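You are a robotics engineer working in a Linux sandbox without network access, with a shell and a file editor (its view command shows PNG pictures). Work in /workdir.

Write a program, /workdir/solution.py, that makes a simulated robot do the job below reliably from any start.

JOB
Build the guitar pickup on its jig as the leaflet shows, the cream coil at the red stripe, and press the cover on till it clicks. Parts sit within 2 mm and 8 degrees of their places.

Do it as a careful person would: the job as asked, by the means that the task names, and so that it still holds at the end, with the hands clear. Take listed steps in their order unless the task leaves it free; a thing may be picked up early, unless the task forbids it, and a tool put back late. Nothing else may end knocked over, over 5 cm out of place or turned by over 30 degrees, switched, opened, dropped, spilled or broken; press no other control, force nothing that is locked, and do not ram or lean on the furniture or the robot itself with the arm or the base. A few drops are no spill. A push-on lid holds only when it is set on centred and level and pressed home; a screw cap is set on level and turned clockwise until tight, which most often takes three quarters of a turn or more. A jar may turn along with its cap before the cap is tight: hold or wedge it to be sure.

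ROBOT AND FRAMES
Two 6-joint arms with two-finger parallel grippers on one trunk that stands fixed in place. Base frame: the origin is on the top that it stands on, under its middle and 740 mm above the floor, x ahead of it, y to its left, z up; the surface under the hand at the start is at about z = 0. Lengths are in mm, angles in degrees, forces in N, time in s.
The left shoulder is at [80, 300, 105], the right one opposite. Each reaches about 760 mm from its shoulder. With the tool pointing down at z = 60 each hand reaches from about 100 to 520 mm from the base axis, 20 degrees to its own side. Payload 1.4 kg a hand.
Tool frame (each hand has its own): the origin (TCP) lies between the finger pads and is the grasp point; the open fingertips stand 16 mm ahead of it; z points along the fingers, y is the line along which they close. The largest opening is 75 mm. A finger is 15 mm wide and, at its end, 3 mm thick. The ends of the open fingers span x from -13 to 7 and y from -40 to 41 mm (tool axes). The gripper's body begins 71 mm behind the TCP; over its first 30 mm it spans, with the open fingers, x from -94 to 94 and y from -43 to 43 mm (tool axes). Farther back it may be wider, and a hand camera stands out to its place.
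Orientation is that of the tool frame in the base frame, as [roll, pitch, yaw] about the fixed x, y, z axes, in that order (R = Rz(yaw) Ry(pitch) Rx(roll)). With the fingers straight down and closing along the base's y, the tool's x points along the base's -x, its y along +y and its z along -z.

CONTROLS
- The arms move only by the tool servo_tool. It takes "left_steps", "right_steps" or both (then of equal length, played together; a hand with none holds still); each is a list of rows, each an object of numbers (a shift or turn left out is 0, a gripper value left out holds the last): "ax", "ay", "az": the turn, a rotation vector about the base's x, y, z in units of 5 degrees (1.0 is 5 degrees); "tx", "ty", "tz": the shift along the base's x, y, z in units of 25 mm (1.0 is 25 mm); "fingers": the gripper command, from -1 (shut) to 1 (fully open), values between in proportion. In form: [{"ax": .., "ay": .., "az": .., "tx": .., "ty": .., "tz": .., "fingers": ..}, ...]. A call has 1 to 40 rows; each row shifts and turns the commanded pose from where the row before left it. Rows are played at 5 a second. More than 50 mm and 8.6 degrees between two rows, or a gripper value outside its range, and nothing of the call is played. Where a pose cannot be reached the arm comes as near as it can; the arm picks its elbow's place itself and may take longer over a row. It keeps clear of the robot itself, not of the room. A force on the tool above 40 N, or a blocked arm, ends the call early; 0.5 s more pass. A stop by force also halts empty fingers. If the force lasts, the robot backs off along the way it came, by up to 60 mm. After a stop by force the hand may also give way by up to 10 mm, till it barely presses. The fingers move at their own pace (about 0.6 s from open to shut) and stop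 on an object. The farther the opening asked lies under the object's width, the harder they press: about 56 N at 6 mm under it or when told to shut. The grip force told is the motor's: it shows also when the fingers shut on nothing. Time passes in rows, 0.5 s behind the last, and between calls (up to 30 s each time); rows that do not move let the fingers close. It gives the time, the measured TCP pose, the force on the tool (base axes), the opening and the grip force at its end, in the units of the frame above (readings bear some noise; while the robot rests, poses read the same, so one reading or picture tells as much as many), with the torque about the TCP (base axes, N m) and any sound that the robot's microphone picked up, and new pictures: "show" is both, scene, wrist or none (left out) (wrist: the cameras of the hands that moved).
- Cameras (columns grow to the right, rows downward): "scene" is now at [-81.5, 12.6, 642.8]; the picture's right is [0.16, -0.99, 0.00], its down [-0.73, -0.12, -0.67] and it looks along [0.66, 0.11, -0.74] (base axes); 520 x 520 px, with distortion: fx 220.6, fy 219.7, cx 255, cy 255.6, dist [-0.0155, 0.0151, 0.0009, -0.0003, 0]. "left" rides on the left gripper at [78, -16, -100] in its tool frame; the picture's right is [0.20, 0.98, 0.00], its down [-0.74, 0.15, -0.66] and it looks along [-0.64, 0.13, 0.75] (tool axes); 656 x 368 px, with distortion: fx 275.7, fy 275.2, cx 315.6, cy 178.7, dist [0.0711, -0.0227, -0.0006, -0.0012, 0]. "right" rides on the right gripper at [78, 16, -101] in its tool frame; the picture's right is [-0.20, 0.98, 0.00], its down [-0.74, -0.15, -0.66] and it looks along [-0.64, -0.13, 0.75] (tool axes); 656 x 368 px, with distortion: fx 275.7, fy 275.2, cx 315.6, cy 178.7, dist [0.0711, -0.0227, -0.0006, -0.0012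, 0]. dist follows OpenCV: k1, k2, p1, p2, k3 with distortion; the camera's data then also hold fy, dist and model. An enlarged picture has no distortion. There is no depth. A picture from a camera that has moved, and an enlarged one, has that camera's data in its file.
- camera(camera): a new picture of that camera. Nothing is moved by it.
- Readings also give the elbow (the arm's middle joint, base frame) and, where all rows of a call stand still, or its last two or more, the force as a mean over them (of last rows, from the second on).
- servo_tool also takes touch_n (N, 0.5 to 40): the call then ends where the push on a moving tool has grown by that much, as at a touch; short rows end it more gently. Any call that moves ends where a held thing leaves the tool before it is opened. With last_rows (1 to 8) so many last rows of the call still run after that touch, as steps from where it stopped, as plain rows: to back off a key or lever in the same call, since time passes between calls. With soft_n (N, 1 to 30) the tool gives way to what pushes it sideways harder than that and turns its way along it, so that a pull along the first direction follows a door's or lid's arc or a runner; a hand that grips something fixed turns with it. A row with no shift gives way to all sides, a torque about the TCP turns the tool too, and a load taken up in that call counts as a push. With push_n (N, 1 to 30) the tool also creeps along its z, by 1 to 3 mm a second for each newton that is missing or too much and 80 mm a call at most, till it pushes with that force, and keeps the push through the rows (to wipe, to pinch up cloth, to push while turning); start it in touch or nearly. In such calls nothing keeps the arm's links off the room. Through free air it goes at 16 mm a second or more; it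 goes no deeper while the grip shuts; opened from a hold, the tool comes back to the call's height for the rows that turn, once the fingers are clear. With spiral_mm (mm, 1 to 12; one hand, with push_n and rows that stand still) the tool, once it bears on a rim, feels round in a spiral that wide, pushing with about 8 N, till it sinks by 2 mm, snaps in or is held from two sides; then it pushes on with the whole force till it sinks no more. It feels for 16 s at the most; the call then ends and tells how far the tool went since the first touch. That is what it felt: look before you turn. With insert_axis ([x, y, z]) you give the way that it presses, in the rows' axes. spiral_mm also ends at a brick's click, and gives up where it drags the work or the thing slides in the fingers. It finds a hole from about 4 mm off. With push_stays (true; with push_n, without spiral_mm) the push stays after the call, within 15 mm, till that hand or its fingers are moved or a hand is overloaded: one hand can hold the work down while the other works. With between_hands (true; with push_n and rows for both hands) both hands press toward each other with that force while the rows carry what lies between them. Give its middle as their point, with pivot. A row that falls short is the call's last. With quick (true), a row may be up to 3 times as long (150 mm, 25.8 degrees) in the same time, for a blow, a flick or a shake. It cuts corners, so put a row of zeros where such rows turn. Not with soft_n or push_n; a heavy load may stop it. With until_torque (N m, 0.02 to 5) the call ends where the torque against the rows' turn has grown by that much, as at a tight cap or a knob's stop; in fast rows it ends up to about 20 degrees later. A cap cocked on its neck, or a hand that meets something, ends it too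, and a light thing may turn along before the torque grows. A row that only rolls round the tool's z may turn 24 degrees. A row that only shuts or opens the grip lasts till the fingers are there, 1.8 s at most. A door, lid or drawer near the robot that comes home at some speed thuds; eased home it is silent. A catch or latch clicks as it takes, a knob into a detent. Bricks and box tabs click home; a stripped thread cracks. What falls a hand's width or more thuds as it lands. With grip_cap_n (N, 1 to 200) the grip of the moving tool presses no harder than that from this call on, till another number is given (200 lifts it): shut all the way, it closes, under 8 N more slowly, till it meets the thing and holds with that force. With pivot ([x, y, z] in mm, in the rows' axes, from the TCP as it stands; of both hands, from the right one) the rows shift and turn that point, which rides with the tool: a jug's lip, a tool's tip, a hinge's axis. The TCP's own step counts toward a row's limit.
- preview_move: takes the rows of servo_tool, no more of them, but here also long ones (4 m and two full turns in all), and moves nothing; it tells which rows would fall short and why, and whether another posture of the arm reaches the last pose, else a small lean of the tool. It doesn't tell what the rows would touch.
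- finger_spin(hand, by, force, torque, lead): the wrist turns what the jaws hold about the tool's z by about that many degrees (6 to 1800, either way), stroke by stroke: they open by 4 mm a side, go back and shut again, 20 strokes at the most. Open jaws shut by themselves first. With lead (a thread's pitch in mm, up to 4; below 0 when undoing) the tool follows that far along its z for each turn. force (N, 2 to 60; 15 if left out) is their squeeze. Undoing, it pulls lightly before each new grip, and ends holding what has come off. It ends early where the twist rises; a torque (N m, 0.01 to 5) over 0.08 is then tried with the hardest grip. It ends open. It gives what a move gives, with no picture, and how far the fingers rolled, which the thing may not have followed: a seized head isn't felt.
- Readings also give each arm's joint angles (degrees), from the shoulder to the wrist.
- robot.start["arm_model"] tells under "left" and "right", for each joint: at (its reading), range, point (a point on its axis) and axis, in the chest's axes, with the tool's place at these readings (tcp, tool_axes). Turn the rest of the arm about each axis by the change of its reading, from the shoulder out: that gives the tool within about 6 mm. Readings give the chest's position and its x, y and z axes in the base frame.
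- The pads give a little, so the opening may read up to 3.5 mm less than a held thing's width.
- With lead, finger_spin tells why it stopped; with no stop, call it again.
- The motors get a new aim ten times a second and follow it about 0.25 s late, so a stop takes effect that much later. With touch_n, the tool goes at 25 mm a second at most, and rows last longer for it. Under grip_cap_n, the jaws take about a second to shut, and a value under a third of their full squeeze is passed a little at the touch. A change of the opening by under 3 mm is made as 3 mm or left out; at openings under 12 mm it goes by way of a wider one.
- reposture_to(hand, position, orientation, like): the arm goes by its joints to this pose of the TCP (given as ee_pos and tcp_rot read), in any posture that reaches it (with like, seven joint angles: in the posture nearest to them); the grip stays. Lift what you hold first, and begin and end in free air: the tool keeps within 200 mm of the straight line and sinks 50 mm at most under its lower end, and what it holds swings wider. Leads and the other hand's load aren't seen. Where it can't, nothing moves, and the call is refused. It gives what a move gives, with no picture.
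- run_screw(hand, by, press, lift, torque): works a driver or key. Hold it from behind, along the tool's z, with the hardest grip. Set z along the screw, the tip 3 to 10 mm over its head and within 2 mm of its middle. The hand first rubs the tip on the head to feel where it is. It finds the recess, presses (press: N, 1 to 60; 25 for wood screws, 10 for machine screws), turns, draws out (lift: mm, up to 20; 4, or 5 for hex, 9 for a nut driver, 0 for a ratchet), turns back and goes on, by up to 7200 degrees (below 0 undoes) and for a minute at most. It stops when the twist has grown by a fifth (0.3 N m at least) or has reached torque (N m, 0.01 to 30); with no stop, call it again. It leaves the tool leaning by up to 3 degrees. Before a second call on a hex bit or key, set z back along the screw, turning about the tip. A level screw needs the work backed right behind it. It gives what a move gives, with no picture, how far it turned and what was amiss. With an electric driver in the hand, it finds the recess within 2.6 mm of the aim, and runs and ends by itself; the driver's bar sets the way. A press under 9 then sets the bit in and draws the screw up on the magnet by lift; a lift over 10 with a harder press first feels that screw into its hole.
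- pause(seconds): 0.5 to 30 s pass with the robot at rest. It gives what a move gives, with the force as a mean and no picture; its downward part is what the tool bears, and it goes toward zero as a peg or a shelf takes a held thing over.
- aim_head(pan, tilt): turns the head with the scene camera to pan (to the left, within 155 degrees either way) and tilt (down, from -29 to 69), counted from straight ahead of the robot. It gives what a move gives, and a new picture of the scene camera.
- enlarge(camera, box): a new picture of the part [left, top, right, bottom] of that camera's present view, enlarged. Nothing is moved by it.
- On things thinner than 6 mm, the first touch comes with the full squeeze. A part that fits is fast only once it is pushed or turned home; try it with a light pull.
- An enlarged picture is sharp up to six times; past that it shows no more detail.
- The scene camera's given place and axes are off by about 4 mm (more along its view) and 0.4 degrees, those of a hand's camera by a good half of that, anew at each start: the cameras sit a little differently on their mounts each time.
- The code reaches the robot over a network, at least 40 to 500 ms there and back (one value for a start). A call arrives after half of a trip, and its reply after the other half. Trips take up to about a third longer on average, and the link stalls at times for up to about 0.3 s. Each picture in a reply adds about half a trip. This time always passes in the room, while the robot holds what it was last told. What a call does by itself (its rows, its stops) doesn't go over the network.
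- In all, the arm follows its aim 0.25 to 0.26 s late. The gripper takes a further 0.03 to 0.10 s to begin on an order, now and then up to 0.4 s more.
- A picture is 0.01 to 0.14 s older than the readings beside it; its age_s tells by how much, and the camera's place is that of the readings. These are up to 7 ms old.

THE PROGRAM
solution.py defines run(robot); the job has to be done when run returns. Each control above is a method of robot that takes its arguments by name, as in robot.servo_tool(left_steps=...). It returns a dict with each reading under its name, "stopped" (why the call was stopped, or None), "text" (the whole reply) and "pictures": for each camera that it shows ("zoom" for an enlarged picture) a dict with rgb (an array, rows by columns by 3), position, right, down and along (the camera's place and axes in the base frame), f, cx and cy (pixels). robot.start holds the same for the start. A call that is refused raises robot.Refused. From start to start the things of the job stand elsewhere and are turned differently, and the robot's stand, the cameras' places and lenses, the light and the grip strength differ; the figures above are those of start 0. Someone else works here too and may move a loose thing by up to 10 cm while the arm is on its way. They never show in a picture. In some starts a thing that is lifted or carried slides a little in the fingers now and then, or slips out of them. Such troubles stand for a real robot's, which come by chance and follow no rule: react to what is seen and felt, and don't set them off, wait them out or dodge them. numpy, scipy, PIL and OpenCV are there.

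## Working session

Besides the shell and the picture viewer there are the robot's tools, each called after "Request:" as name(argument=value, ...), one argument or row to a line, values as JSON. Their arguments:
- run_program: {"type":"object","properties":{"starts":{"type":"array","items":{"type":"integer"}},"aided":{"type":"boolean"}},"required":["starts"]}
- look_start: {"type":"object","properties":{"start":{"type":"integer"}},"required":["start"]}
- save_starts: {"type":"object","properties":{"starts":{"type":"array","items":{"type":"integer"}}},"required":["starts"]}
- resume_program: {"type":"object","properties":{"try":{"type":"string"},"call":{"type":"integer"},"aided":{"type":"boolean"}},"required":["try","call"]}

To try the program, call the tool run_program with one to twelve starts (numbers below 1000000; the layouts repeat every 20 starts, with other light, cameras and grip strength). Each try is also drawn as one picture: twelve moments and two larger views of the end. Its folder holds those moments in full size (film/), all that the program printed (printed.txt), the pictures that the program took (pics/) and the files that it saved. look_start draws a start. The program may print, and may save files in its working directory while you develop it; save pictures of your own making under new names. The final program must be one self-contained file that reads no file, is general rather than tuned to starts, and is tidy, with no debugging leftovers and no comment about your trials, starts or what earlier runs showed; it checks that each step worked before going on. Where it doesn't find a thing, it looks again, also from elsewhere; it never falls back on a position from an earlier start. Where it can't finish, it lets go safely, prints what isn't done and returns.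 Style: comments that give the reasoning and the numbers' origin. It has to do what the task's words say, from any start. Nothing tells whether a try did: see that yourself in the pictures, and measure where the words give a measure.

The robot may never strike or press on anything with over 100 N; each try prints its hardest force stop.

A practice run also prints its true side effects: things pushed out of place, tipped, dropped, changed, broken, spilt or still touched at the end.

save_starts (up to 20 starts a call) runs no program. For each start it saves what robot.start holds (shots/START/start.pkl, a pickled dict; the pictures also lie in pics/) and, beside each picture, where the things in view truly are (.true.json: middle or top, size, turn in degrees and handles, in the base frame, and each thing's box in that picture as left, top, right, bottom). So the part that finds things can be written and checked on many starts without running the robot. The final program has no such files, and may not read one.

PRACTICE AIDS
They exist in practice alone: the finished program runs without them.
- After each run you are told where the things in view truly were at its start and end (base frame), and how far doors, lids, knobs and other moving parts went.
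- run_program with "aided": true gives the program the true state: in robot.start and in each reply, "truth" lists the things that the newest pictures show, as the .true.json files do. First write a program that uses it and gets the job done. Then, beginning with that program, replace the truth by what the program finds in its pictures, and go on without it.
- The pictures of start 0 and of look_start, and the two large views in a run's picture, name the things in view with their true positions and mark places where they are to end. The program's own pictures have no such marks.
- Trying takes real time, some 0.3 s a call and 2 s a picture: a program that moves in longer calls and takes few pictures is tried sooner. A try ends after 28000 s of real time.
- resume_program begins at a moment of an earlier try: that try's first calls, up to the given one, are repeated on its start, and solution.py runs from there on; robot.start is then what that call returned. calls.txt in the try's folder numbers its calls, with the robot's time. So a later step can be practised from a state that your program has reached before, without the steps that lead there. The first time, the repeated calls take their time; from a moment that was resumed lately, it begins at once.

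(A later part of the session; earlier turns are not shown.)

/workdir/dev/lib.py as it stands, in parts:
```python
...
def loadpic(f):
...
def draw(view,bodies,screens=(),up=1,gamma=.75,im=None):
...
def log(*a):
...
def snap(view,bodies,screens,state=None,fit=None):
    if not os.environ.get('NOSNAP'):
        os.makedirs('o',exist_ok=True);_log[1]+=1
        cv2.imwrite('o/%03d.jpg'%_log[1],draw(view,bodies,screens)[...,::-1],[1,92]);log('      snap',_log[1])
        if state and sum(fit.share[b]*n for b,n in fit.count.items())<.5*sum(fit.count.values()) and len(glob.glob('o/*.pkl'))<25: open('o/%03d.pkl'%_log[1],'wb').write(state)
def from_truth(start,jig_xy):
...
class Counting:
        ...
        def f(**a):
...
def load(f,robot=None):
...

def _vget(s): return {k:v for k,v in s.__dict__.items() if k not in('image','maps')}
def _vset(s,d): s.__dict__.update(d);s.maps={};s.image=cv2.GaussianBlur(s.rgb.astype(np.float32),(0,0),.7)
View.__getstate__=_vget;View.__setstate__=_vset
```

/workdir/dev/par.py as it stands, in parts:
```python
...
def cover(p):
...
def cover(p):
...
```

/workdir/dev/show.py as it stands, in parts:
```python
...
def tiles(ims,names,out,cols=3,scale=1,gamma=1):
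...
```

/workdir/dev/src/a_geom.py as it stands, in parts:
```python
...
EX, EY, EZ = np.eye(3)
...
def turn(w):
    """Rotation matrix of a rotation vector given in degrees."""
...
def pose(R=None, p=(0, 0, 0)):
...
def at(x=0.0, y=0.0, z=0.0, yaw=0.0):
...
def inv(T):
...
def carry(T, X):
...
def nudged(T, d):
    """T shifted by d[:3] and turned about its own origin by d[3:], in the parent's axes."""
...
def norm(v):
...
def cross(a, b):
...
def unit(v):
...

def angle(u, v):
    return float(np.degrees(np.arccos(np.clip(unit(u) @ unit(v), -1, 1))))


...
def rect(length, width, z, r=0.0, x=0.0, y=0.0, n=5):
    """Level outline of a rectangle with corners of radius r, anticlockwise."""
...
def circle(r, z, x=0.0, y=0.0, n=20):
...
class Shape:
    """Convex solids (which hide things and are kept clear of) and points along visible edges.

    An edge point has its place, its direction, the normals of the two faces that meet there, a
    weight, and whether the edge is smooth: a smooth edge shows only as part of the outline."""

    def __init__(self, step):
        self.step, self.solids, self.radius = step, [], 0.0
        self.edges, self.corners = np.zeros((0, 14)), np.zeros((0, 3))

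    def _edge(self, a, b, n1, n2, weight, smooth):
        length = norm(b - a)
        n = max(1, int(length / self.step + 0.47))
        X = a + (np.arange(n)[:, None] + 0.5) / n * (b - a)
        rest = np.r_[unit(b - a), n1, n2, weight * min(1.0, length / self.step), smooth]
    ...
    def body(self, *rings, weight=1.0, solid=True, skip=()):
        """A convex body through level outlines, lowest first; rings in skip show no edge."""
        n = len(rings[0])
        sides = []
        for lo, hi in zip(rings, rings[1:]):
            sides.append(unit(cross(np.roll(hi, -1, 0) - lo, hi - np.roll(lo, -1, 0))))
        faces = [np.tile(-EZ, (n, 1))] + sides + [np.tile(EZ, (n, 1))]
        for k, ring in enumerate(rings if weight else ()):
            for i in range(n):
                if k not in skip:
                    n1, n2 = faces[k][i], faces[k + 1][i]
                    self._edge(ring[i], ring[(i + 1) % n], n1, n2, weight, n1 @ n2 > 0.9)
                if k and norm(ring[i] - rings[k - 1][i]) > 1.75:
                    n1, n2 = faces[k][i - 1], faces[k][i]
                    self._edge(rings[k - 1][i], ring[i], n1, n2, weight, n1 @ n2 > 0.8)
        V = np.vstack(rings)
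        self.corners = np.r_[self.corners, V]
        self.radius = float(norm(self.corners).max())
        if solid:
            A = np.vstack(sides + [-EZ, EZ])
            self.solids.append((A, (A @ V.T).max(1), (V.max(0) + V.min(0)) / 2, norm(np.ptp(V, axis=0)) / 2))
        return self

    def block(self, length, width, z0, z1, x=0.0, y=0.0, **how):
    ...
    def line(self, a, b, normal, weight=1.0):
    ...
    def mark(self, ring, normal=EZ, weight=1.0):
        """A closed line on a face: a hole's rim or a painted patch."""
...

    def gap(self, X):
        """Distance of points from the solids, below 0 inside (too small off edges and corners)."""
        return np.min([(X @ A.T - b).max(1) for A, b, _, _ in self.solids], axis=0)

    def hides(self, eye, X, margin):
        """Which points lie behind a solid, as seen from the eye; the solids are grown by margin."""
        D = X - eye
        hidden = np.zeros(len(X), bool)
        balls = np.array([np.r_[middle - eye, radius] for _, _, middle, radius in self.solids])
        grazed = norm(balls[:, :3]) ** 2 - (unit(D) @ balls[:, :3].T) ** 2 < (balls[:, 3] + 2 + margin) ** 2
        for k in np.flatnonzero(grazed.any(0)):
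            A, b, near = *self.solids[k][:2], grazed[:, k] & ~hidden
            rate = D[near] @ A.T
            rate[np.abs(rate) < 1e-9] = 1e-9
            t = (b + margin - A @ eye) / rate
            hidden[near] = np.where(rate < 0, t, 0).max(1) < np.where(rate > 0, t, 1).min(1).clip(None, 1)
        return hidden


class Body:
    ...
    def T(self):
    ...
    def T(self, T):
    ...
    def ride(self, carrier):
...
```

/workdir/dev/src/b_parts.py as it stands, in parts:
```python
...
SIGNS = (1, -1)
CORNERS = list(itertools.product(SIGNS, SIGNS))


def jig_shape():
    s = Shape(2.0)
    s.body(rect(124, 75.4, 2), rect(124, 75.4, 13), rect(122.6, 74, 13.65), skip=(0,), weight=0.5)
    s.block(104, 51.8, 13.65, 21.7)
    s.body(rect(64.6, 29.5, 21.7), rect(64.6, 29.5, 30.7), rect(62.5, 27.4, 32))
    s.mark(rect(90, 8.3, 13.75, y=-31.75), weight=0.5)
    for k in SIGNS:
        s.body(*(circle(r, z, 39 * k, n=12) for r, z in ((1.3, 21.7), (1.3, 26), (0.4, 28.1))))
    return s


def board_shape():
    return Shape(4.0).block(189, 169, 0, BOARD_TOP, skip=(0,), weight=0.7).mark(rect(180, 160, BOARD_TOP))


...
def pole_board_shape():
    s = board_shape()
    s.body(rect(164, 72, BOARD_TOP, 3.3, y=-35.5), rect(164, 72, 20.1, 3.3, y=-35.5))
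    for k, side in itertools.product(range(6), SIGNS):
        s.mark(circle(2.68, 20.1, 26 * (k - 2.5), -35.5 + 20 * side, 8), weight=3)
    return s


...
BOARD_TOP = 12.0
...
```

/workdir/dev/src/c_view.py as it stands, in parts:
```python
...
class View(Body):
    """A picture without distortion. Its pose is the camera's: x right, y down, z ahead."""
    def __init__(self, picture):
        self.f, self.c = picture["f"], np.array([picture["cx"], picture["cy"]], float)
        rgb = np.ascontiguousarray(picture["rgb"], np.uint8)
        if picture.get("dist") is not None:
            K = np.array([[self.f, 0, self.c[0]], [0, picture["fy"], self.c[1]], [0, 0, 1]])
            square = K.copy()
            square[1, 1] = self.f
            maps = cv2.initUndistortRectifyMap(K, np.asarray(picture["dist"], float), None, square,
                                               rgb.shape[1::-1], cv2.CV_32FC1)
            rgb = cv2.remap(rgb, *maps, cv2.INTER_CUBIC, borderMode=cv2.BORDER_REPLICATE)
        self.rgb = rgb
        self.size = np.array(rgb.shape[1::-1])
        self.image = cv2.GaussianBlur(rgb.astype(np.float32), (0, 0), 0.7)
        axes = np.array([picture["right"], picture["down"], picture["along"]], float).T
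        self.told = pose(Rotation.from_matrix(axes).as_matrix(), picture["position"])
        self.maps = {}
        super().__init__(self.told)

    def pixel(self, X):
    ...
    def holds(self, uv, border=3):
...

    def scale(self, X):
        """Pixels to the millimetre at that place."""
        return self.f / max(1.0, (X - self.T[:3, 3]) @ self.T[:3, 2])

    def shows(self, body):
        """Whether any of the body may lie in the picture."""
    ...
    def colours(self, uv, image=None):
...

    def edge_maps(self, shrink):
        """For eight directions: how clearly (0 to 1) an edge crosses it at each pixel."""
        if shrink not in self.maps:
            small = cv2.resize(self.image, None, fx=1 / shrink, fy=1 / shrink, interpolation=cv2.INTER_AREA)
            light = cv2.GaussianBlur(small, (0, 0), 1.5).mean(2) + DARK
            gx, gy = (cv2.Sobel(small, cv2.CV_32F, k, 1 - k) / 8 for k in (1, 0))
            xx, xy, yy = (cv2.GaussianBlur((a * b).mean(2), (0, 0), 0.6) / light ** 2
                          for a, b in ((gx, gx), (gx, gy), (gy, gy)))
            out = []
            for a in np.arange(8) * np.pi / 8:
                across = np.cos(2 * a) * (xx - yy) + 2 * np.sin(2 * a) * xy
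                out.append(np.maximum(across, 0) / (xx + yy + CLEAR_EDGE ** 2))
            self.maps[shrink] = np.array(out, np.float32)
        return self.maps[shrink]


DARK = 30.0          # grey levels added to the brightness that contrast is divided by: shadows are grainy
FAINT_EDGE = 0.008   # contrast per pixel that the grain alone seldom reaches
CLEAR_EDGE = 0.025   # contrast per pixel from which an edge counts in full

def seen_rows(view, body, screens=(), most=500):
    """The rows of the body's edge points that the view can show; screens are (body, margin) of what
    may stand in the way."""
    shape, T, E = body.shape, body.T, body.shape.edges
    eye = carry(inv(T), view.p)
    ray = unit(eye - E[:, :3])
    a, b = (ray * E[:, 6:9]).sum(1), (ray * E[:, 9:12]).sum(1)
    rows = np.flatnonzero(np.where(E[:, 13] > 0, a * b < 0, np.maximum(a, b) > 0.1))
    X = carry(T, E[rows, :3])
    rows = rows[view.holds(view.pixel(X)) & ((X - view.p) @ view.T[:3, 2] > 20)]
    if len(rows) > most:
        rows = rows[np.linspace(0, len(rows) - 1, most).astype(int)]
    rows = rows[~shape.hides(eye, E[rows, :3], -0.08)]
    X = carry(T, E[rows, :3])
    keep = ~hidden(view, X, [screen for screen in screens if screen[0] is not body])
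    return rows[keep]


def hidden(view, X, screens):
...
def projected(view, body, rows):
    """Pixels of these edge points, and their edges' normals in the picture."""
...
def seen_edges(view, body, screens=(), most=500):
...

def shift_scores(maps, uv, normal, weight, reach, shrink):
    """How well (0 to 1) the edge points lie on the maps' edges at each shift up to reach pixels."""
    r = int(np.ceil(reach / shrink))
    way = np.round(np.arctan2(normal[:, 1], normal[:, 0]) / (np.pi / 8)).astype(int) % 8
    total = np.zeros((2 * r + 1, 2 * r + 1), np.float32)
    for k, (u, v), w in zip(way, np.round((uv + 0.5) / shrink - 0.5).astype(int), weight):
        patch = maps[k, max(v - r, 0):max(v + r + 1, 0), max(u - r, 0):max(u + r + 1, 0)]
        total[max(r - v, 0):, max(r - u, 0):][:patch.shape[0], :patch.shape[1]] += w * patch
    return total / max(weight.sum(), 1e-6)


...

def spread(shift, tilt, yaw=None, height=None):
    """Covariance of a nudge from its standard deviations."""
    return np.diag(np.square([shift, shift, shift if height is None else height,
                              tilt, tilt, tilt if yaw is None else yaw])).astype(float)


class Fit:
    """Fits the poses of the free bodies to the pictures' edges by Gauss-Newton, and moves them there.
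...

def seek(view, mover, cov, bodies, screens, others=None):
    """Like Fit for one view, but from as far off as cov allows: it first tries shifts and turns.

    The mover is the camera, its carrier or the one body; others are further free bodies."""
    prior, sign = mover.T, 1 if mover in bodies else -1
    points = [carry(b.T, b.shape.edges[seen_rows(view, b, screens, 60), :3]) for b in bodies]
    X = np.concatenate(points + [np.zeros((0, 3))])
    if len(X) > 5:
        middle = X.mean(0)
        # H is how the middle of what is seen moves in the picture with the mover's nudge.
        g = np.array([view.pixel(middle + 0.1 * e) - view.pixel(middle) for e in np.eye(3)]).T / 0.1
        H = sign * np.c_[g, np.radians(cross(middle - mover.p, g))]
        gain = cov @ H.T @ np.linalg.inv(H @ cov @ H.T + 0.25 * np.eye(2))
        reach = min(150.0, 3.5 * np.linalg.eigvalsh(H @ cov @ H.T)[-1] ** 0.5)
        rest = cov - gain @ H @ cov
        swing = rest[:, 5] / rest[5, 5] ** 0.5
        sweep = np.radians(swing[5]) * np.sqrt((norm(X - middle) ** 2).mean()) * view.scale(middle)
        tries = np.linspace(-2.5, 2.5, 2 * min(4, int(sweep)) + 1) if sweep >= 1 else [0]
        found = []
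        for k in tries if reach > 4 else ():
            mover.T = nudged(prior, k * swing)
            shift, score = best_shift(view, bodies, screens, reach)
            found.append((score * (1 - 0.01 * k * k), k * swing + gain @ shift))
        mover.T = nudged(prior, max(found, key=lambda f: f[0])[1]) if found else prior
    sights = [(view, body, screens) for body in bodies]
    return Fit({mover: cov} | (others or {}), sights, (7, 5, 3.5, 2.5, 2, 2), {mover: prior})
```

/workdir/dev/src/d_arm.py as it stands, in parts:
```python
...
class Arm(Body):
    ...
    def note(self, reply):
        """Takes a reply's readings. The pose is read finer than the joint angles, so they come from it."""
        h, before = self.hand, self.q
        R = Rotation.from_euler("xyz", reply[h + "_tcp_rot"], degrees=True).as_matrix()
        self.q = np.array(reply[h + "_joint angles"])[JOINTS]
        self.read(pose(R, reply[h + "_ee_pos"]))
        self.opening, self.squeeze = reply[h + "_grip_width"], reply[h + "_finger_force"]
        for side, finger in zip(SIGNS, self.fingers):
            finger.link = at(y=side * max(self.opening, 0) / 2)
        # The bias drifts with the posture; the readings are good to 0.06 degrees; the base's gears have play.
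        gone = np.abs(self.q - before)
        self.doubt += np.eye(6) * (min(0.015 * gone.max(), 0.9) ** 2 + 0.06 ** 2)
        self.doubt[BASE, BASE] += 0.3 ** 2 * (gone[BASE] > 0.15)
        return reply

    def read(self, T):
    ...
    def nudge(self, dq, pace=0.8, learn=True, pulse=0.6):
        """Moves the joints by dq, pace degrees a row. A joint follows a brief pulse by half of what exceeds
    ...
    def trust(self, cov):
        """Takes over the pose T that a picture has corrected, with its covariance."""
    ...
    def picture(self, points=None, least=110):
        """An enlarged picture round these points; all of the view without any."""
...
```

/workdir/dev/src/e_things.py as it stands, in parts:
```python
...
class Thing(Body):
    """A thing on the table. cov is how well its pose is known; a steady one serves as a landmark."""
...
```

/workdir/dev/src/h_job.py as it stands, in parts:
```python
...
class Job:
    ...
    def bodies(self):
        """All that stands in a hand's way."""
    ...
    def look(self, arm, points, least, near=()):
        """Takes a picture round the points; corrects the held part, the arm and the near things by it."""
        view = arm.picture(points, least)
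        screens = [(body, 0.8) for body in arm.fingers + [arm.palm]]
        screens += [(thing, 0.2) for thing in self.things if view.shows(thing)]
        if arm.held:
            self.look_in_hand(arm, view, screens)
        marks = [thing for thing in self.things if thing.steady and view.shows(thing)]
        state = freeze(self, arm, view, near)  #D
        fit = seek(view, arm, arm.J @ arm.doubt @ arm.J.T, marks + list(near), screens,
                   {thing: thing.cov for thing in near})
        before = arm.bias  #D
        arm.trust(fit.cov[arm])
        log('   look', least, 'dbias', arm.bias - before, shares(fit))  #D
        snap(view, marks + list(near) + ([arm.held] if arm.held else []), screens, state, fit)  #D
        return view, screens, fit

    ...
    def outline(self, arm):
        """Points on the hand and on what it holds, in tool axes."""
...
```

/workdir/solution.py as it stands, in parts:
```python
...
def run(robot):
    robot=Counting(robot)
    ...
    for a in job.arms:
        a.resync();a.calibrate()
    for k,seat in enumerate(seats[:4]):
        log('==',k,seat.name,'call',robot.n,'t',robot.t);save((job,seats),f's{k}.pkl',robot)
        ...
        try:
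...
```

View /tmp/a.png

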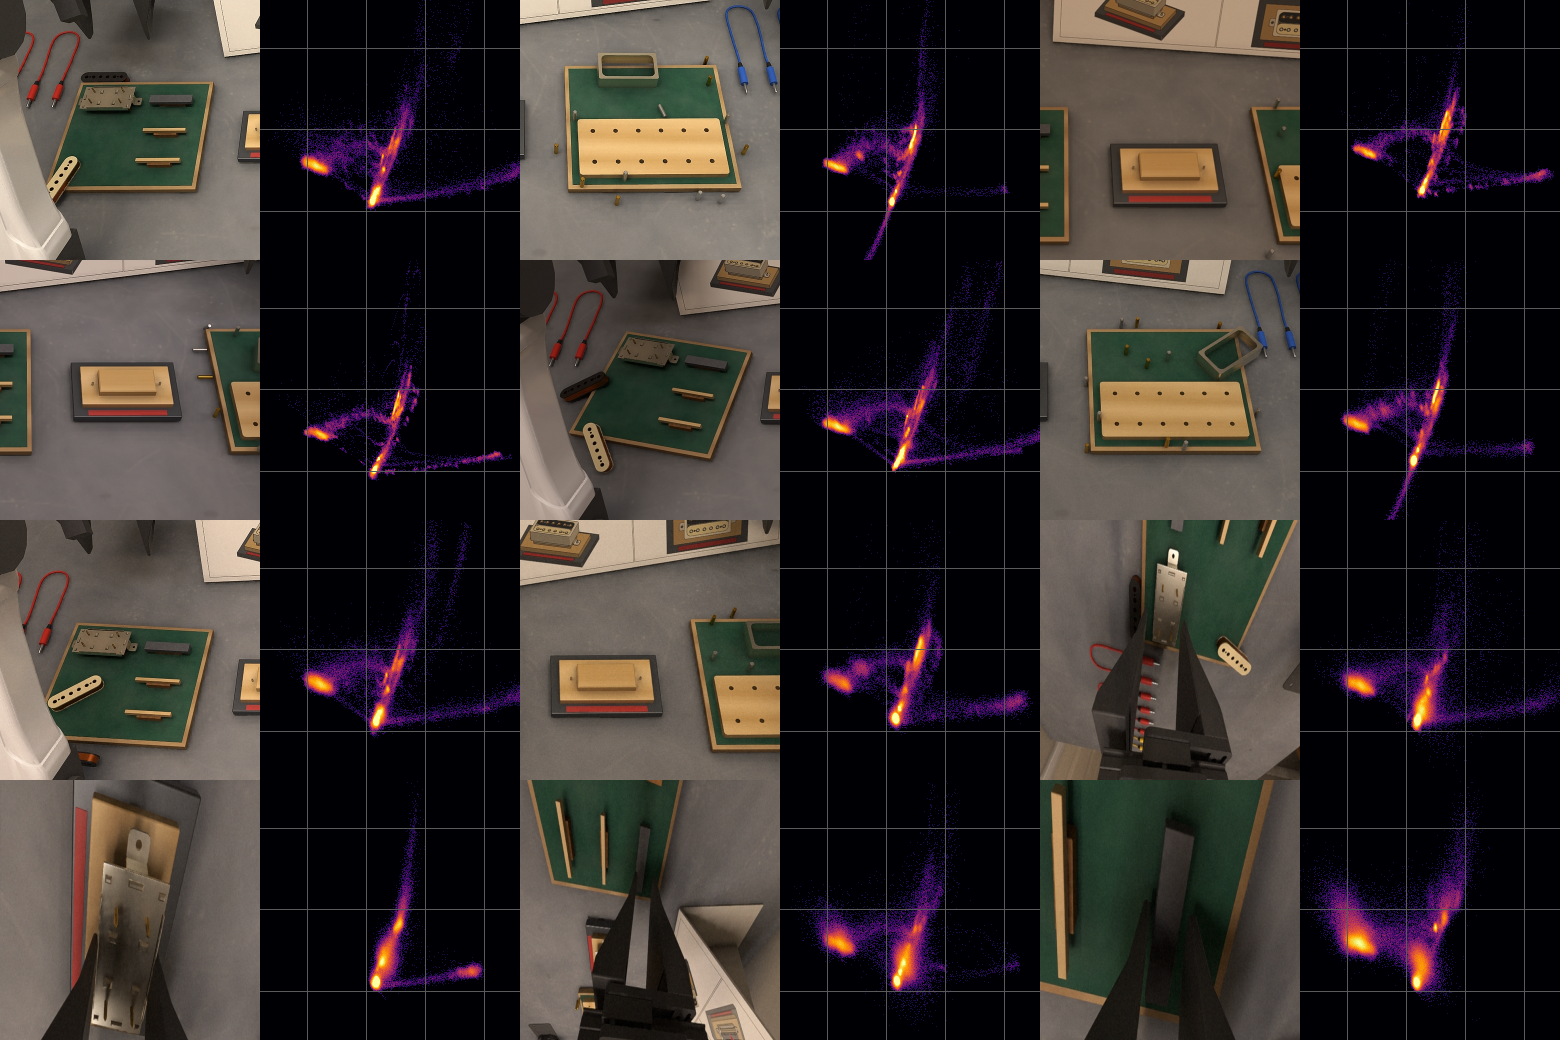

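```bash
cd /workdir; python3 - <<'E'
p='dev/src/a_geom.py';s=open(p).read()
s=s.replace('''    weight, and whether the edge is smooth: a smooth edge shows only as part of the outline."""
''','''    weight, and whether the edge is smooth: a smooth edge shows only as part of the outline.
    A patch is a point on a face with the colour that it has."""
''')
s=s.replace('''        self.edges, self.corners = np.zeros((0, 14)), np.zeros((0, 3))
''','''        self.edges, self.corners, self.patches = np.zeros((0, 14)), np.zeros((0, 3)), np.zeros((0, 4))
''')
s=s.replace('''(V.max(0) + V.min(0)) / 2, norm(np.ptp(V, axis=0)) / 2))''','''V))
            self.balls = np.r_[self.balls, [[*(V.max(0) + V.min(0)) / 2, norm(np.ptp(V, axis=0)) / 2]]]''')
s=s.replace('''self.step, self.solids, self.radius = step, [], 0.0''','''self.step, self.solids, self.balls, self.radius = step, [], np.zeros((0, 4)), 0.0''')
s=s.replace('''        balls = np.array([np.r_[middle - eye, radius] for _, _, middle, radius in self.solids])
        grazed = norm(balls[:, :3]) ** 2 - (unit(D) @ balls[:, :3].T) ** 2 < (balls[:, 3] + 2 + margin) ** 2
''','''        middles = self.balls[:, :3] - eye
        grazed = norm(middles) ** 2 - (unit(D) @ middles.T) ** 2 < (self.balls[:, 3] + 2 + margin) ** 2
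''')
s=s.replace("for A, b, _, _ in self.solids]","for A, b, _ in self.solids]")
s=s.replace('''    def gap(self, X):''','''    def paint(self, ring, colour):
        """Patches of that colour along a closed line."""
        for a, b in zip(ring, np.roll(ring, -1, 0)):
            X = np.linspace(a, b, int(norm(b - a) / (1.5 * self.step)) + 1, endpoint=False)
            self.patches = np.r_[self.patches, np.c_[X + 0.1 * EZ, np.full(len(X), colour)]]
        return self

    def gap(self, X):''')
s=s.replace('''def angle(u, v):''','''def soft(x, none, full):
    return np.clip((x - none) / (full - none), 0, 1)


def angle(u, v):''')
open(p,'w').write(s)

p='dev/src/b_parts.py';s=open(p).read()
s=s.replace('''CORNERS = list(itertools.product(SIGNS, SIGNS))
''','''CORNERS = list(itertools.product(SIGNS, SIGNS))
GREY, WOOD, GREEN, RED = range(8, 12)   # a view's colour maps come after its eight edge maps
''')
s=s.replace('''    for k in SIGNS:
        s.body(*(circle(r, z, 39 * k, n=12)''','''    s.paint(rect(85, 3, 13.65, y=-31.75), RED).paint(rect(99, 47, 21.7), WOOD)
    s.paint(rect(112, 55, 13.65, y=2.5)[[0, 1, 2, 1, 0, 3]], GREY)
    for k in SIGNS:
        s.body(*(circle(r, z, 39 * k, n=12)''')
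s=s.replace('''    return Shape(4.0).block(189, 169, 0, BOARD_TOP, skip=(0,), weight=0.7).mark(rect(180, 160, BOARD_TOP))
''','''    s = Shape(3.0).block(189, 169, 0, BOARD_TOP, skip=(0,), weight=0.7).mark(rect(180, 160, BOARD_TOP))
    s.paint(rect(174, 154, BOARD_TOP), GREEN).paint(rect(184.5, 164.5, BOARD_TOP), WOOD)
    return s.paint(rect(199, 179, 0), GREY)
''')
s=s.replace('''    for k, side in itertools.product(range(6), SIGNS):''','''    s.paint(rect(158, 66, 20.1, y=-35.5), WOOD).paint(rect(170, 78, BOARD_TOP, y=-35.5), GREEN)
    for k, side in itertools.product(range(6), SIGNS):''')
open(p,'w').write(s)

p='dev/src/c_view.py';s=open(p).read()
old=s[s.index('    def edge_maps'):s.index('DARK = 30')]
new='''    def cover(self, bodies, shrink=1):
        """Which pixels these bodies take up."""
        mask = np.zeros(np.round(self.size[::-1] / shrink).astype(int), np.uint8)
        for body in bodies:
            for _, _, corners in body.shape.solids:
                uv = ((self.pixel(carry(body.T, corners)) + 0.5) / shrink - 0.5).clip(-9999, 9999)
                cv2.fillConvexPoly(mask, cv2.convexHull(np.round(uv).astype(np.int32)), 1)
        return mask

    def maps(self, shrink, blind=()):
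        """Twelve maps from 0 to 1: how clearly an edge crosses each of eight directions, and the four
        colours. Where the blind bodies hide the view they tell nothing either way."""
        small = cv2.resize(self.image, None, fx=1 / shrink, fy=1 / shrink, interpolation=cv2.INTER_AREA)
        light = cv2.GaussianBlur(small, (0, 0), 1.5).mean(2) + DARK
        gx, gy = (cv2.Sobel(small, cv2.CV_32F, k, 1 - k) / 8 for k in (1, 0))
        xx, xy, yy = (cv2.GaussianBlur((a * b).mean(2), (0, 0), 0.6) / light ** 2
                      for a, b in ((gx, gx), (gx, gy), (gy, gy)))
        out = []
        for a in np.arange(8) * np.pi / 8:
            across = float(np.cos(2 * a)) * (xx - yy) + float(2 * np.sin(2 * a)) * xy
            out.append(np.maximum(across, 0) / (xx + yy + CLEAR_EDGE ** 2))
        out = np.array(out + colour_shares(small), np.float32)
        out[:, cv2.dilate(self.cover(blind, shrink), np.ones((3, 3))) > 0] = UNSEEN
        return out


def tints(rgb):
    """(redness, yellowness): log ratios of red to green and of green to blue, which shadows leave alone."""
    c = np.log(rgb + 4.0)
    return c[..., 0] - c[..., 1], c[..., 1] - c[..., 2]


def colour_shares(rgb):
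    """Grey has the tints (0.08, 0.07), wood (0.3, 0.45), the mats (-0.45, 0.3), the stripe (1.1, 0.15);
    the cameras' casts shift them by 0.06."""
    a, b = tints(rgb)
    green, red = soft(-a, 0.08, 0.25), soft(a - b, 0.3, 0.55)
    wood = soft(b, 0.2, 0.33) * (1 - green) * (1 - red)
    return [1 - wood - green - red, wood, green, red]


UNSEEN = 0.4         # a map's value where it sees nothing: between a miss and a match
'''
s=s.replace(old,new).replace("        self.maps = {}\n","")
old=s[s.index('def shift_scores'):s.index('def spread')]
new='''def seen_patches(view, body, screens):
    P = body.shape.patches
    X = carry(body.T, P[:, :3])
    keep = view.holds(view.pixel(X)) & ((X - view.p) @ view.T[:3, 2] > 20)
    keep[keep] = ~hidden(view, X[keep], [(body, -0.08)] + [screen for screen in screens if screen[0] is not body])
    return view.pixel(X[keep]), P[keep, 3].astype(int)


def template(view, bodies, screens, most=150):
    """What the bodies should look like: (pixels, the map that each should be high in, weights)."""
    parts = []
    for body in bodies:
        rows, uv, normal = seen_edges(view, body, screens, most)
        way = np.round(np.arctan2(normal[:, 1], normal[:, 0]) / (np.pi / 8)).astype(int) % 8
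        parts.append((uv, way, body.shape.edges[rows, 12]))
        uv, colour = seen_patches(view, body, screens)
        parts.append((uv, colour, np.ones(len(uv))))
    return [np.concatenate(part) for part in zip(*parts)]


def shift_scores(maps, uv, which, weight, reach, shrink):
    """How well (0 to 1) a template fits the maps at each shift up to reach pixels."""
    r = int(np.ceil(reach / shrink))
    total = np.zeros((2 * r + 1, 2 * r + 1), np.float32)
    for k, (u, v), w in zip(which, np.round((uv + 0.5) / shrink - 0.5).astype(int), weight.tolist()):
        patch = maps[k, max(v - r, 0):max(v + r + 1, 0), max(u - r, 0):max(u + r + 1, 0)]
        total[max(r - v, 0):, max(r - u, 0):][:patch.shape[0], :patch.shape[1]] += w * (patch - UNSEEN)
    return UNSEEN + total / max(weight.sum(), 1e-6)


def peaks(scores, most, least=0.0):
    """(score, column, row) of the highest local maxima."""
    v, u = np.nonzero((scores >= cv2.dilate(scores, np.ones((5, 5)))) & (scores > least))
    return [(float(scores[v[k], u[k]]), u[k], v[k]) for k in np.argsort(-scores[v, u])[:most]]


'''
s=s.replace(old,new)
old=s[s.index('def seek('):]
new='''def guesses(view, mover, cov, bodies, screens):
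    """Poses of the mover, within cov of the present one, at which the bodies roughly fit the picture."""
    prior, sign = mover.T, 1 if mover in bodies else -1
    # What rides with the camera stays in place in the picture, and so is masked there.
    blind = [body for body, _ in screens if view.carrier is body.carrier is not None and body not in bodies]
    screens = [screen for screen in screens if screen[0] not in blind]
    points = [carry(b.T, b.shape.edges[seen_rows(view, b, screens, 60), :3]) for b in bodies]
    X = np.concatenate(points + [np.zeros((0, 3))])
    if len(X) < 6:
        return [prior]
    middle = X.mean(0)
    # H is how the middle of what is seen moves in the picture with the mover's nudge.
    g = np.array([view.pixel(middle + 0.1 * e) - view.pixel(middle) for e in np.eye(3)]).T / 0.1
    H = sign * np.c_[g, np.radians(cross(middle - mover.p, g))]
    gain = cov @ H.T @ np.linalg.inv(H @ cov @ H.T + 0.25 * np.eye(2))
    reach = min(150.0, 3.5 * np.linalg.eigvalsh(H @ cov @ H.T)[-1] ** 0.5)
    if reach < 4:
        return [prior]
    rest = cov - gain @ H @ cov
    swing = rest[:, 5] / rest[5, 5] ** 0.5
    sweep = np.radians(swing[5]) * np.sqrt((norm(X - middle) ** 2).mean()) * view.scale(middle)
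    shrink = 2 if reach < 30 else 3
    maps, found = view.maps(shrink, blind), []
    for k in np.linspace(-2.4, 2.4, 2 * min(4, int(1.5 * sweep / shrink)) + 1) if 1.5 * sweep >= shrink else [0]:
        mover.T = nudged(prior, k * swing)
        scores = cv2.GaussianBlur(shift_scores(maps, *template(view, bodies, screens), reach, shrink), (0, 0), 0.7)
        for score, *place in peaks(scores, 3):
            shift = shrink * (np.array(place) - len(scores) // 2)
            found.append((score - 0.003 * (k * k + (3.5 * norm(shift) / reach) ** 2), shift, k * swing))
    found.sort(key=lambda f: -f[0])
    apart = [f for k, f in enumerate(found) if all(norm(f[1] - g[1]) > 6 for g in found[:k])]
    mover.T = prior
    return [nudged(prior, d + gain @ shift) for score, shift, d in apart[:3] if score > found[0][0] - 0.06] or [prior]


def agreement(view, bodies, screens, fit):
    """How much (0 to 1) of the fitted bodies' edges and colours the picture confirms."""
    hits, count = sum(fit.share[b] * fit.count[b] for b in bodies), sum(fit.count[b] for b in bodies)
    for body in bodies:
        uv, colour = seen_patches(view, body, screens)
        if len(uv):
            hits += np.array(colour_shares(view.colours(uv)))[colour - GREY, np.arange(len(uv))].sum()
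            count += len(uv)
    return hits / max(count, 10)


def seek(view, mover, cov, bodies, screens, others=None):
    """Like Fit for one view, but from as far off as cov allows.

    The mover is the camera, its carrier or the one body; others are further free bodies."""
    priors, sights = {mover: mover.T}, [(view, body, screens) for body in bodies]
    starts, tried = guesses(view, mover, cov, bodies, screens), []
    for mover.T in starts if len(starts) > 1 else ():
        fit = Fit({mover: cov}, sights, (9, 6, 4, 2.5), priors)
        tried.append((agreement(view, bodies, screens, fit), mover.T))
    mover.T = max(tried, key=lambda t: t[0])[1] if tried else starts[0]
    return Fit({mover: cov} | (others or {}), sights, (4, 2.5, 2) if tried else (8, 5, 3.5, 2.5, 2, 2), priors)
'''
s=s.replace(old,new)
open(p,'w').write(s)
p='dev/lib.py';s=open(p).read()
s=s.replace("s.maps={};","")
s=s.replace("if state and sum(fit.share[b]*n for b,n in fit.count.items())<.5*sum(fit.count.values()) and len(glob.glob('o/*.pkl'))<25:","if state and (view.f<350 or sum(fit.share[b]*n for b,n in fit.count.items())<.5*sum(fit.count.values())) and len(glob.glob('o/*.pkl'))<70:")
open(p,'w').write(s)
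E
cat > /tmp/t2.py <<'E'
import sys; sys.path.insert(0,'/workdir/dev')
from lib import *
class R: start=pickle.load(open('/workdir/shots/0/start.pkl','rb'))
job=Job(R);job.things=from_truth(0,(300,80));a=job.arms[0];a.mount=nudged(a.mount,np.array([-1.77,0.03,0.27,-0.1,-0.1,0.04]))
D='/workdir/runs/016_start0/pics/%03d_zoom.png'
rng=np.random.default_rng(0);ims=[]
for k,q,b0,held,w in ((28,[48,18,100,62,90,-42],[-.7,2.3,-1.9,2.2,.5,-2.8],BASEPLATE,36),(9,[-13,9,115,56,90,77],[0.67,1.35,-1.04,1.68,-0.27,-1.77],None,43),(49,[20,8,113,56,90,-70],[-.5,2.1,-2,2.3,0,-2.7],None,19)):
  res=[];t=time.time()
  for n in range(20):
    v=View(loadpic(D%k));a.q=np.array(q,float);a.bias=np.array(b0,float);a.read(v.told@inv(a.told_mount));v.carrier,v.link=a,a.mount
    for s,fi in zip(SIGNS,a.fingers): fi.link=at(y=s*w/2)
    scr=[(b,.8) for b in a.fingers+[a.palm]]+[(t,.2) for t in job.things if v.shows(t) and (t.kind is not BASEPLATE or k==9)]
    if held: pl=Thing(BASEPLATE,a.T@pose(turn([180,0,0]),(0,0,9)));pl.ride(a);scr.append((pl,.5))
    a.bias=a.bias+rng.normal(0,1.2,6);a.read(v.told@inv(a.told_mount));a.doubt=np.eye(6)*1.2**2
    marks=[t for t in job.things if t.steady and v.shows(t)]
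    fit=seek(v,a,a.J@a.doubt@a.J.T,marks,scr);a.trust(fit.cov[a])
    res.append(np.r_[a.p,a.bias,agreement(v,marks,scr,fit)])
  res=np.array(res);m=np.median(res,0);print(k,m,(time.time()-t)/20);print(norm(res[:,:3]-m[:3]));print(res[:,-1]);ims.append(draw(v,marks,scr))
tiles(ims,None,'/tmp/a.png',2)
E
python3 /tmp/t2.py
```

```text
28 [305.89  88.51  63.15  -0.87   1.97  -1.63   2.17   0.37  -2.94   0.82] 0.1634612798690796
[ 0.19 13.02  0.41  2.35  2.44  0.62  0.39  4.37  9.99  0.47  0.32 15.66  0.75  5.78  0.47  4.35  0.39  0.4   2.31  1.12]
[0.83 0.66 0.83 0.79 0.79 0.83 0.83 0.74 0.67 0.83 0.82 0.64 0.82 0.7  0.83 0.75 0.82 0.82 0.79 0.81]
9 [352.06 321.89  65.18   0.52   1.47  -1.31   1.93  -0.37  -1.82   0.78] 0.06782456636428832
[ 0.73  4.25  3.48  8.22 12.45  0.45  6.4   6.54  5.54 11.56  0.89  0.86  4.95  0.21  7.14  1.13  6.8   3.88  7.69  6.64]
[0.95 0.64 0.59 0.8  0.62 0.95 0.58 0.8  0.56 0.73 0.95 0.94 0.77 0.95 0.76 0.94 0.8  0.8  0.62 0.63]
49 [351.19 242.1   67.23  -0.21   1.84  -1.61   1.79  -0.01  -2.61   0.75] 0.1600991129875183
[ 5.21  6.81  0.22  7.28  0.11 10.5   4.88  5.17  0.12  0.11  8.75  4.6   0.29  3.67  0.19  5.18  4.11  6.29  5.51  0.35]
[0.74 0.49 0.89 0.74 0.88 0.64 0.76 0.54 0.89 0.89 0.66 0.75 0.89 0.71 0.89 0.74 0.7  0.75 0.77 0.89]
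```

```bash
cd /workdir; python3 - <<'E'
p='dev/src/c_view.py';s=open(p).read()
s=s.replace('''def seen_rows(view, body, screens=(), most=500):''','''def seen_rows(view, body, screens=(), most=500, border=3):''')
s=s.replace('''rows = rows[view.holds(view.pixel(X)) & ((X - view.p) @ view.T[:3, 2] > 20)]''','''rows = rows[view.sees(X, border)]''')
s=s.replace('''    def scale(self, X):''','''    def sees(self, X, border=3):
        return self.holds(self.pixel(X), border) & ((X - self.p) @ self.T[:3, 2] > 30)

    def scale(self, X):''')
old=s[s.index('def seen_patches'):s.index('def shift_scores')]
new='''def seen_patches(view, body, screens, border=3):
    P = body.shape.patches
    X = carry(body.T, P[:, :3])
    keep = view.sees(X, border)
    keep[keep] = ~hidden(view, X[keep], [(body, -0.08)] + [screen for screen in screens if screen[0] is not body])
    return X[keep], P[keep, 3].astype(int)


def template(view, bodies, screens, most=150, border=3):
    """What the bodies should look like: (points, the map that each should be high in, weights)."""
    parts = [(np.zeros((0, 3)), np.zeros(0, int), np.zeros(0))]
    for body in bodies:
        rows = seen_rows(view, body, screens, most, border)
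        normal = projected(view, body, rows)[1]
        way = np.round(np.arctan2(normal[:, 1], normal[:, 0]) / (np.pi / 8)).astype(int) % 8
        parts.append((carry(body.T, body.shape.edges[rows, :3]), way, body.shape.edges[rows, 12]))
        X, colour = seen_patches(view, body, screens, border)
        parts.append((X, colour, np.ones(len(X))))
    return [np.concatenate(part) for part in zip(*parts)]


'''
s=s.replace(old,new)
old=s[s.index('def guesses'):s.index('def agreement')]
new='''def guesses(view, mover, cov, bodies, screens):
    """Poses of the mover, within cov of the present one, at which the bodies roughly fit the picture.

    A crowd of poses improves by differential evolution, on finer and finer maps."""
    prior, sign, root = mover.T, 1 if mover in bodies else -1, np.linalg.cholesky(cov)
    # What rides with the camera stays in place in the picture, and so is masked there.
    blind = [body for body, _ in screens if view.carrier is body.carrier is not None and body not in bodies]
    screens = [screen for screen in screens if screen[0] not in blind]
    rng = np.random.default_rng(0)
    crowd = rng.normal(0, 1.3, (1500, 6))

    def pixels(Z, X):
        d, back = sign * Z @ root.T, view.T[:3, :3].T
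        R = back @ Rotation.from_rotvec(d[:, 3:], degrees=True).as_matrix()
        shift = ((d[:, :3] + prior[:3, 3] - view.p) @ back.T) if sign > 0 else \\
            (R @ d[:, :3, None])[..., 0] + back @ (prior[:3, 3] - view.p)
        Y = R.astype(np.float32) @ (X - prior[:3, 3]).T.astype(np.float32) + shift[..., None].astype(np.float32)
        return Y[:, :2] * (view.f / np.maximum(Y[:, 2:], 10)) + view.c[:, None].astype(np.float32)

    X = template(view, bodies, screens, 20)[0]
    reach = 2.5 * np.median(pixels(crowd[:40], X).std(0).max(0)) if len(X) > 5 else 0
    if reach < 5:
        return [prior]
    X, which, weight = template(view, bodies, screens, 150, -0.6 * min(reach, 60))
    some = rng.permutation(len(X))[:400]
    X, which, weight = X[some], which[some], (weight[some] / weight[some].sum()).astype(np.float32)
    for shrink in [k for k in (8, 4) if k < reach / 3] + [2]:
        maps = np.pad(view.maps(shrink, blind), ((0, 0), (1, 1), (1, 1)), constant_values=UNSEEN)

        def score(Z):
            u, v = ((pixels(Z, X) + 0.5) / shrink + 1).astype(np.int32).transpose(1, 0, 2)
            found = maps[which, v.clip(0, maps.shape[1] - 1), u.clip(0, maps.shape[2] - 1)]
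            return found @ weight - 0.002 * np.square(Z).sum(1)

        value = score(crowd)
        order = np.argsort(-value)[:120]
        crowd, value = crowd[order], value[order]
        for _ in range(10):
            a, b, c = rng.integers(len(crowd), size=(3, len(crowd)))
            leaders = crowd[np.argsort(-value)[a // 4]]
            step = rng.uniform(0.2, 0.8, (len(crowd), 1))
            new = crowd + step * (crowd[b] - crowd[c] + (leaders - crowd) * (a % 2)[:, None])
            new_value = score(new)
            crowd, value = np.where((new_value > value)[:, None], new, crowd), np.maximum(new_value, value)
    order = np.argsort(-value)[:40]
    uv, out = pixels(crowd[order], X), []
    for k in range(len(order)):
        if value[order[k]] > value.max() - 0.05 and all(np.abs(uv[k] - uv[j]).mean() > 3 for j in out):
            out.append(k)
    return [nudged(prior, root @ crowd[order[k]]) for k in out[:3]]


'''
s=s.replace(old,new)
s=s.replace('''        uv, colour = seen_patches(view, body, screens)
        if len(uv):
            hits += np.array(colour_shares(view.colours(uv)))[colour - GREY, np.arange(len(uv))].sum()
            count += len(uv)''','''        X, colour = seen_patches(view, body, screens)
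        if len(X):
            hits += np.array(colour_shares(view.colours(view.pixel(X))))[colour - GREY, np.arange(len(X))].sum()
            count += len(X)''')
open(p,'w').write(s)
E
python3 /tmp/t2.py
```

```text
28 [305.92  88.59  63.29  -0.97   1.91  -1.5    2.     0.4   -3.11   0.82] 0.14086222648620605
[0.18 2.65 0.34 0.76 2.53 0.44 0.26 2.62 0.24 0.38 0.54 0.36 0.68 0.28 0.33 2.52 2.55 0.52 0.38 0.93]
[0.83 0.78 0.83 0.83 0.79 0.83 0.83 0.77 0.83 0.83 0.82 0.82 0.82 0.84 0.83 0.79 0.79 0.82 0.83 0.81]
9 [352.14 321.45  65.13   0.57   1.74  -1.32   1.87  -0.33  -1.81   0.95] 0.09161273241043091
[0.39 0.29 0.58 0.73 0.18 0.16 0.59 0.72 0.66 0.34 0.66 1.45 0.08 0.27 0.69 1.15 0.26 0.49 0.69 1.62]
[0.95 0.95 0.94 0.95 0.95 0.95 0.95 0.95 0.95 0.95 0.95 0.94 0.95 0.95 0.95 0.94 0.95 0.95 0.95 0.92]
49 [351.07 242.08  67.25  -0.19   1.78  -1.49   1.77   0.04  -2.53   0.89] 0.19832078218460084
[0.26 0.26 0.11 0.37 0.21 0.26 0.16 0.33 0.1  0.18 0.27 0.13 0.21 0.23 0.06 0.26 0.48 0.1  0.53 0.29]
[0.89 0.89 0.89 0.88 0.88 0.89 0.89 0.88 0.89 0.88 0.89 0.88 0.88 0.88 0.89 0.89 0.88 0.89 0.89 0.89]
```

```bash
cd /workdir; python3 - <<'E'
p='dev/src/h_job.py';s=open(p).read()
s=s.replace('''        arm.trust(fit.cov[arm])
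''','''        arm.trust(fit.cov[arm])
        if points is None:   # a wide picture can mistake edges that lie 2 mm apart
            arm.doubt += np.eye(6) * 0.25 ** 2
''')
open(p,'w').write(s)
p='dev/src/d_arm.py';s=open(p).read()
s=s.replace("min(0.015 * gone.max(), 0.9)","min(0.018 * gone.max(), 1.0)")
open(p,'w').write(s)
E
sed -i 's/seats\[:4\]/seats[:2]/' solution.py
```

```text
(no output)
```

Request:
run_program(
  starts=[0],
  aided=true,
)

```text
start 0: the program ran to its end; ended at 77 s after 62 calls; force stops 0; side effects: none; picture: runs/017_start0/film.png
truly, at the start (base frame, mm): pickup baseplate middle [350.0, 325.0, 29.0], turned -90.0 degrees; bar magnet middle [350.0, 240.0, 23.0], turned -90.0 degrees; maple spacer middle [300.0, 240.0, 23.0], turned -90.0 degrees; maple spacer middle [255.0, 240.0, 23.0], turned -90.0 degrees; cream coil bobbin middle [230.0, 359.0, 18.0], turned -18.0 degrees; black coil bobbin middle [400.0, 349.0, 6.0], turned -90.0 degrees; gold pole piece middle [397.0, -208.0, 9.0], turned -20.0 degrees; open pickup cover middle [374.0, -106.0, 22.0], turned -91.0 degrees; blue mini plug middle [374.0, -288.0, 5.0], turned 90.0 degrees; blue mini plug middle [374.0, -322.0, 5.0], turned 90.0 degrees; blue mini plug middle [374.0, -252.0, 5.0], turned 90.0 degrees; blue harness lead middle [449.0, -270.0, 2.0]; blue mini plug middle [374.0, -358.0, 5.0], turned 90.0 degrees; blue harness lead middle [449.0, -340.0, 2.0]; coil parts board middle [305.0, 285.0, 14.0], turned -90.0 degrees; blue mini plug middle [374.0, -392.0, 5.0], turned 90.0 degrees
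truly, at the end (base frame, mm): pickup baseplate middle [300.0, 80.0, 33.0], turned 90.0 degrees; bar magnet middle [300.0, 81.0, 36.0], turned -91.0 degrees; maple spacer middle [300.0, 240.0, 23.0], turned -90.0 degrees; maple spacer middle [255.0, 240.0, 23.0], turned -90.0 degrees; cream coil bobbin middle [230.0, 359.0, 18.0], turned -18.0 degrees; black coil bobbin middle [400.0, 349.0, 6.0], turned -90.0 degrees; open pickup cover middle [374.0, -106.0, 22.0], turned -91.0 degrees; pickup jig middle [300.0, 80.0, 16.0], turned -90.0 degrees; pole piece board middle [305.0, -125.0, 10.0], turned -90.0 degrees; coil parts board middle [305.0, 285.0, 14.0], turned -90.0 degrees; yellow scrap tray middle [265.0, -432.0, 13.0], turned -90.0 degrees; pickup leaflet middle [568.0, -11.0, 133.0], turned -81.0 degrees; blue mini plug middle [374.0, -428.0, 5.0], turned 90.0 degrees; blue mini plug middle [374.0, -392.0, 5.0], turned 90.0 degrees; blue mini plug middle [374.0, -358.0, 5.0], turned 90.0 degrees; blue mini plug middle [374.0, -252.0, 5.0], turned 90.0 degrees
```

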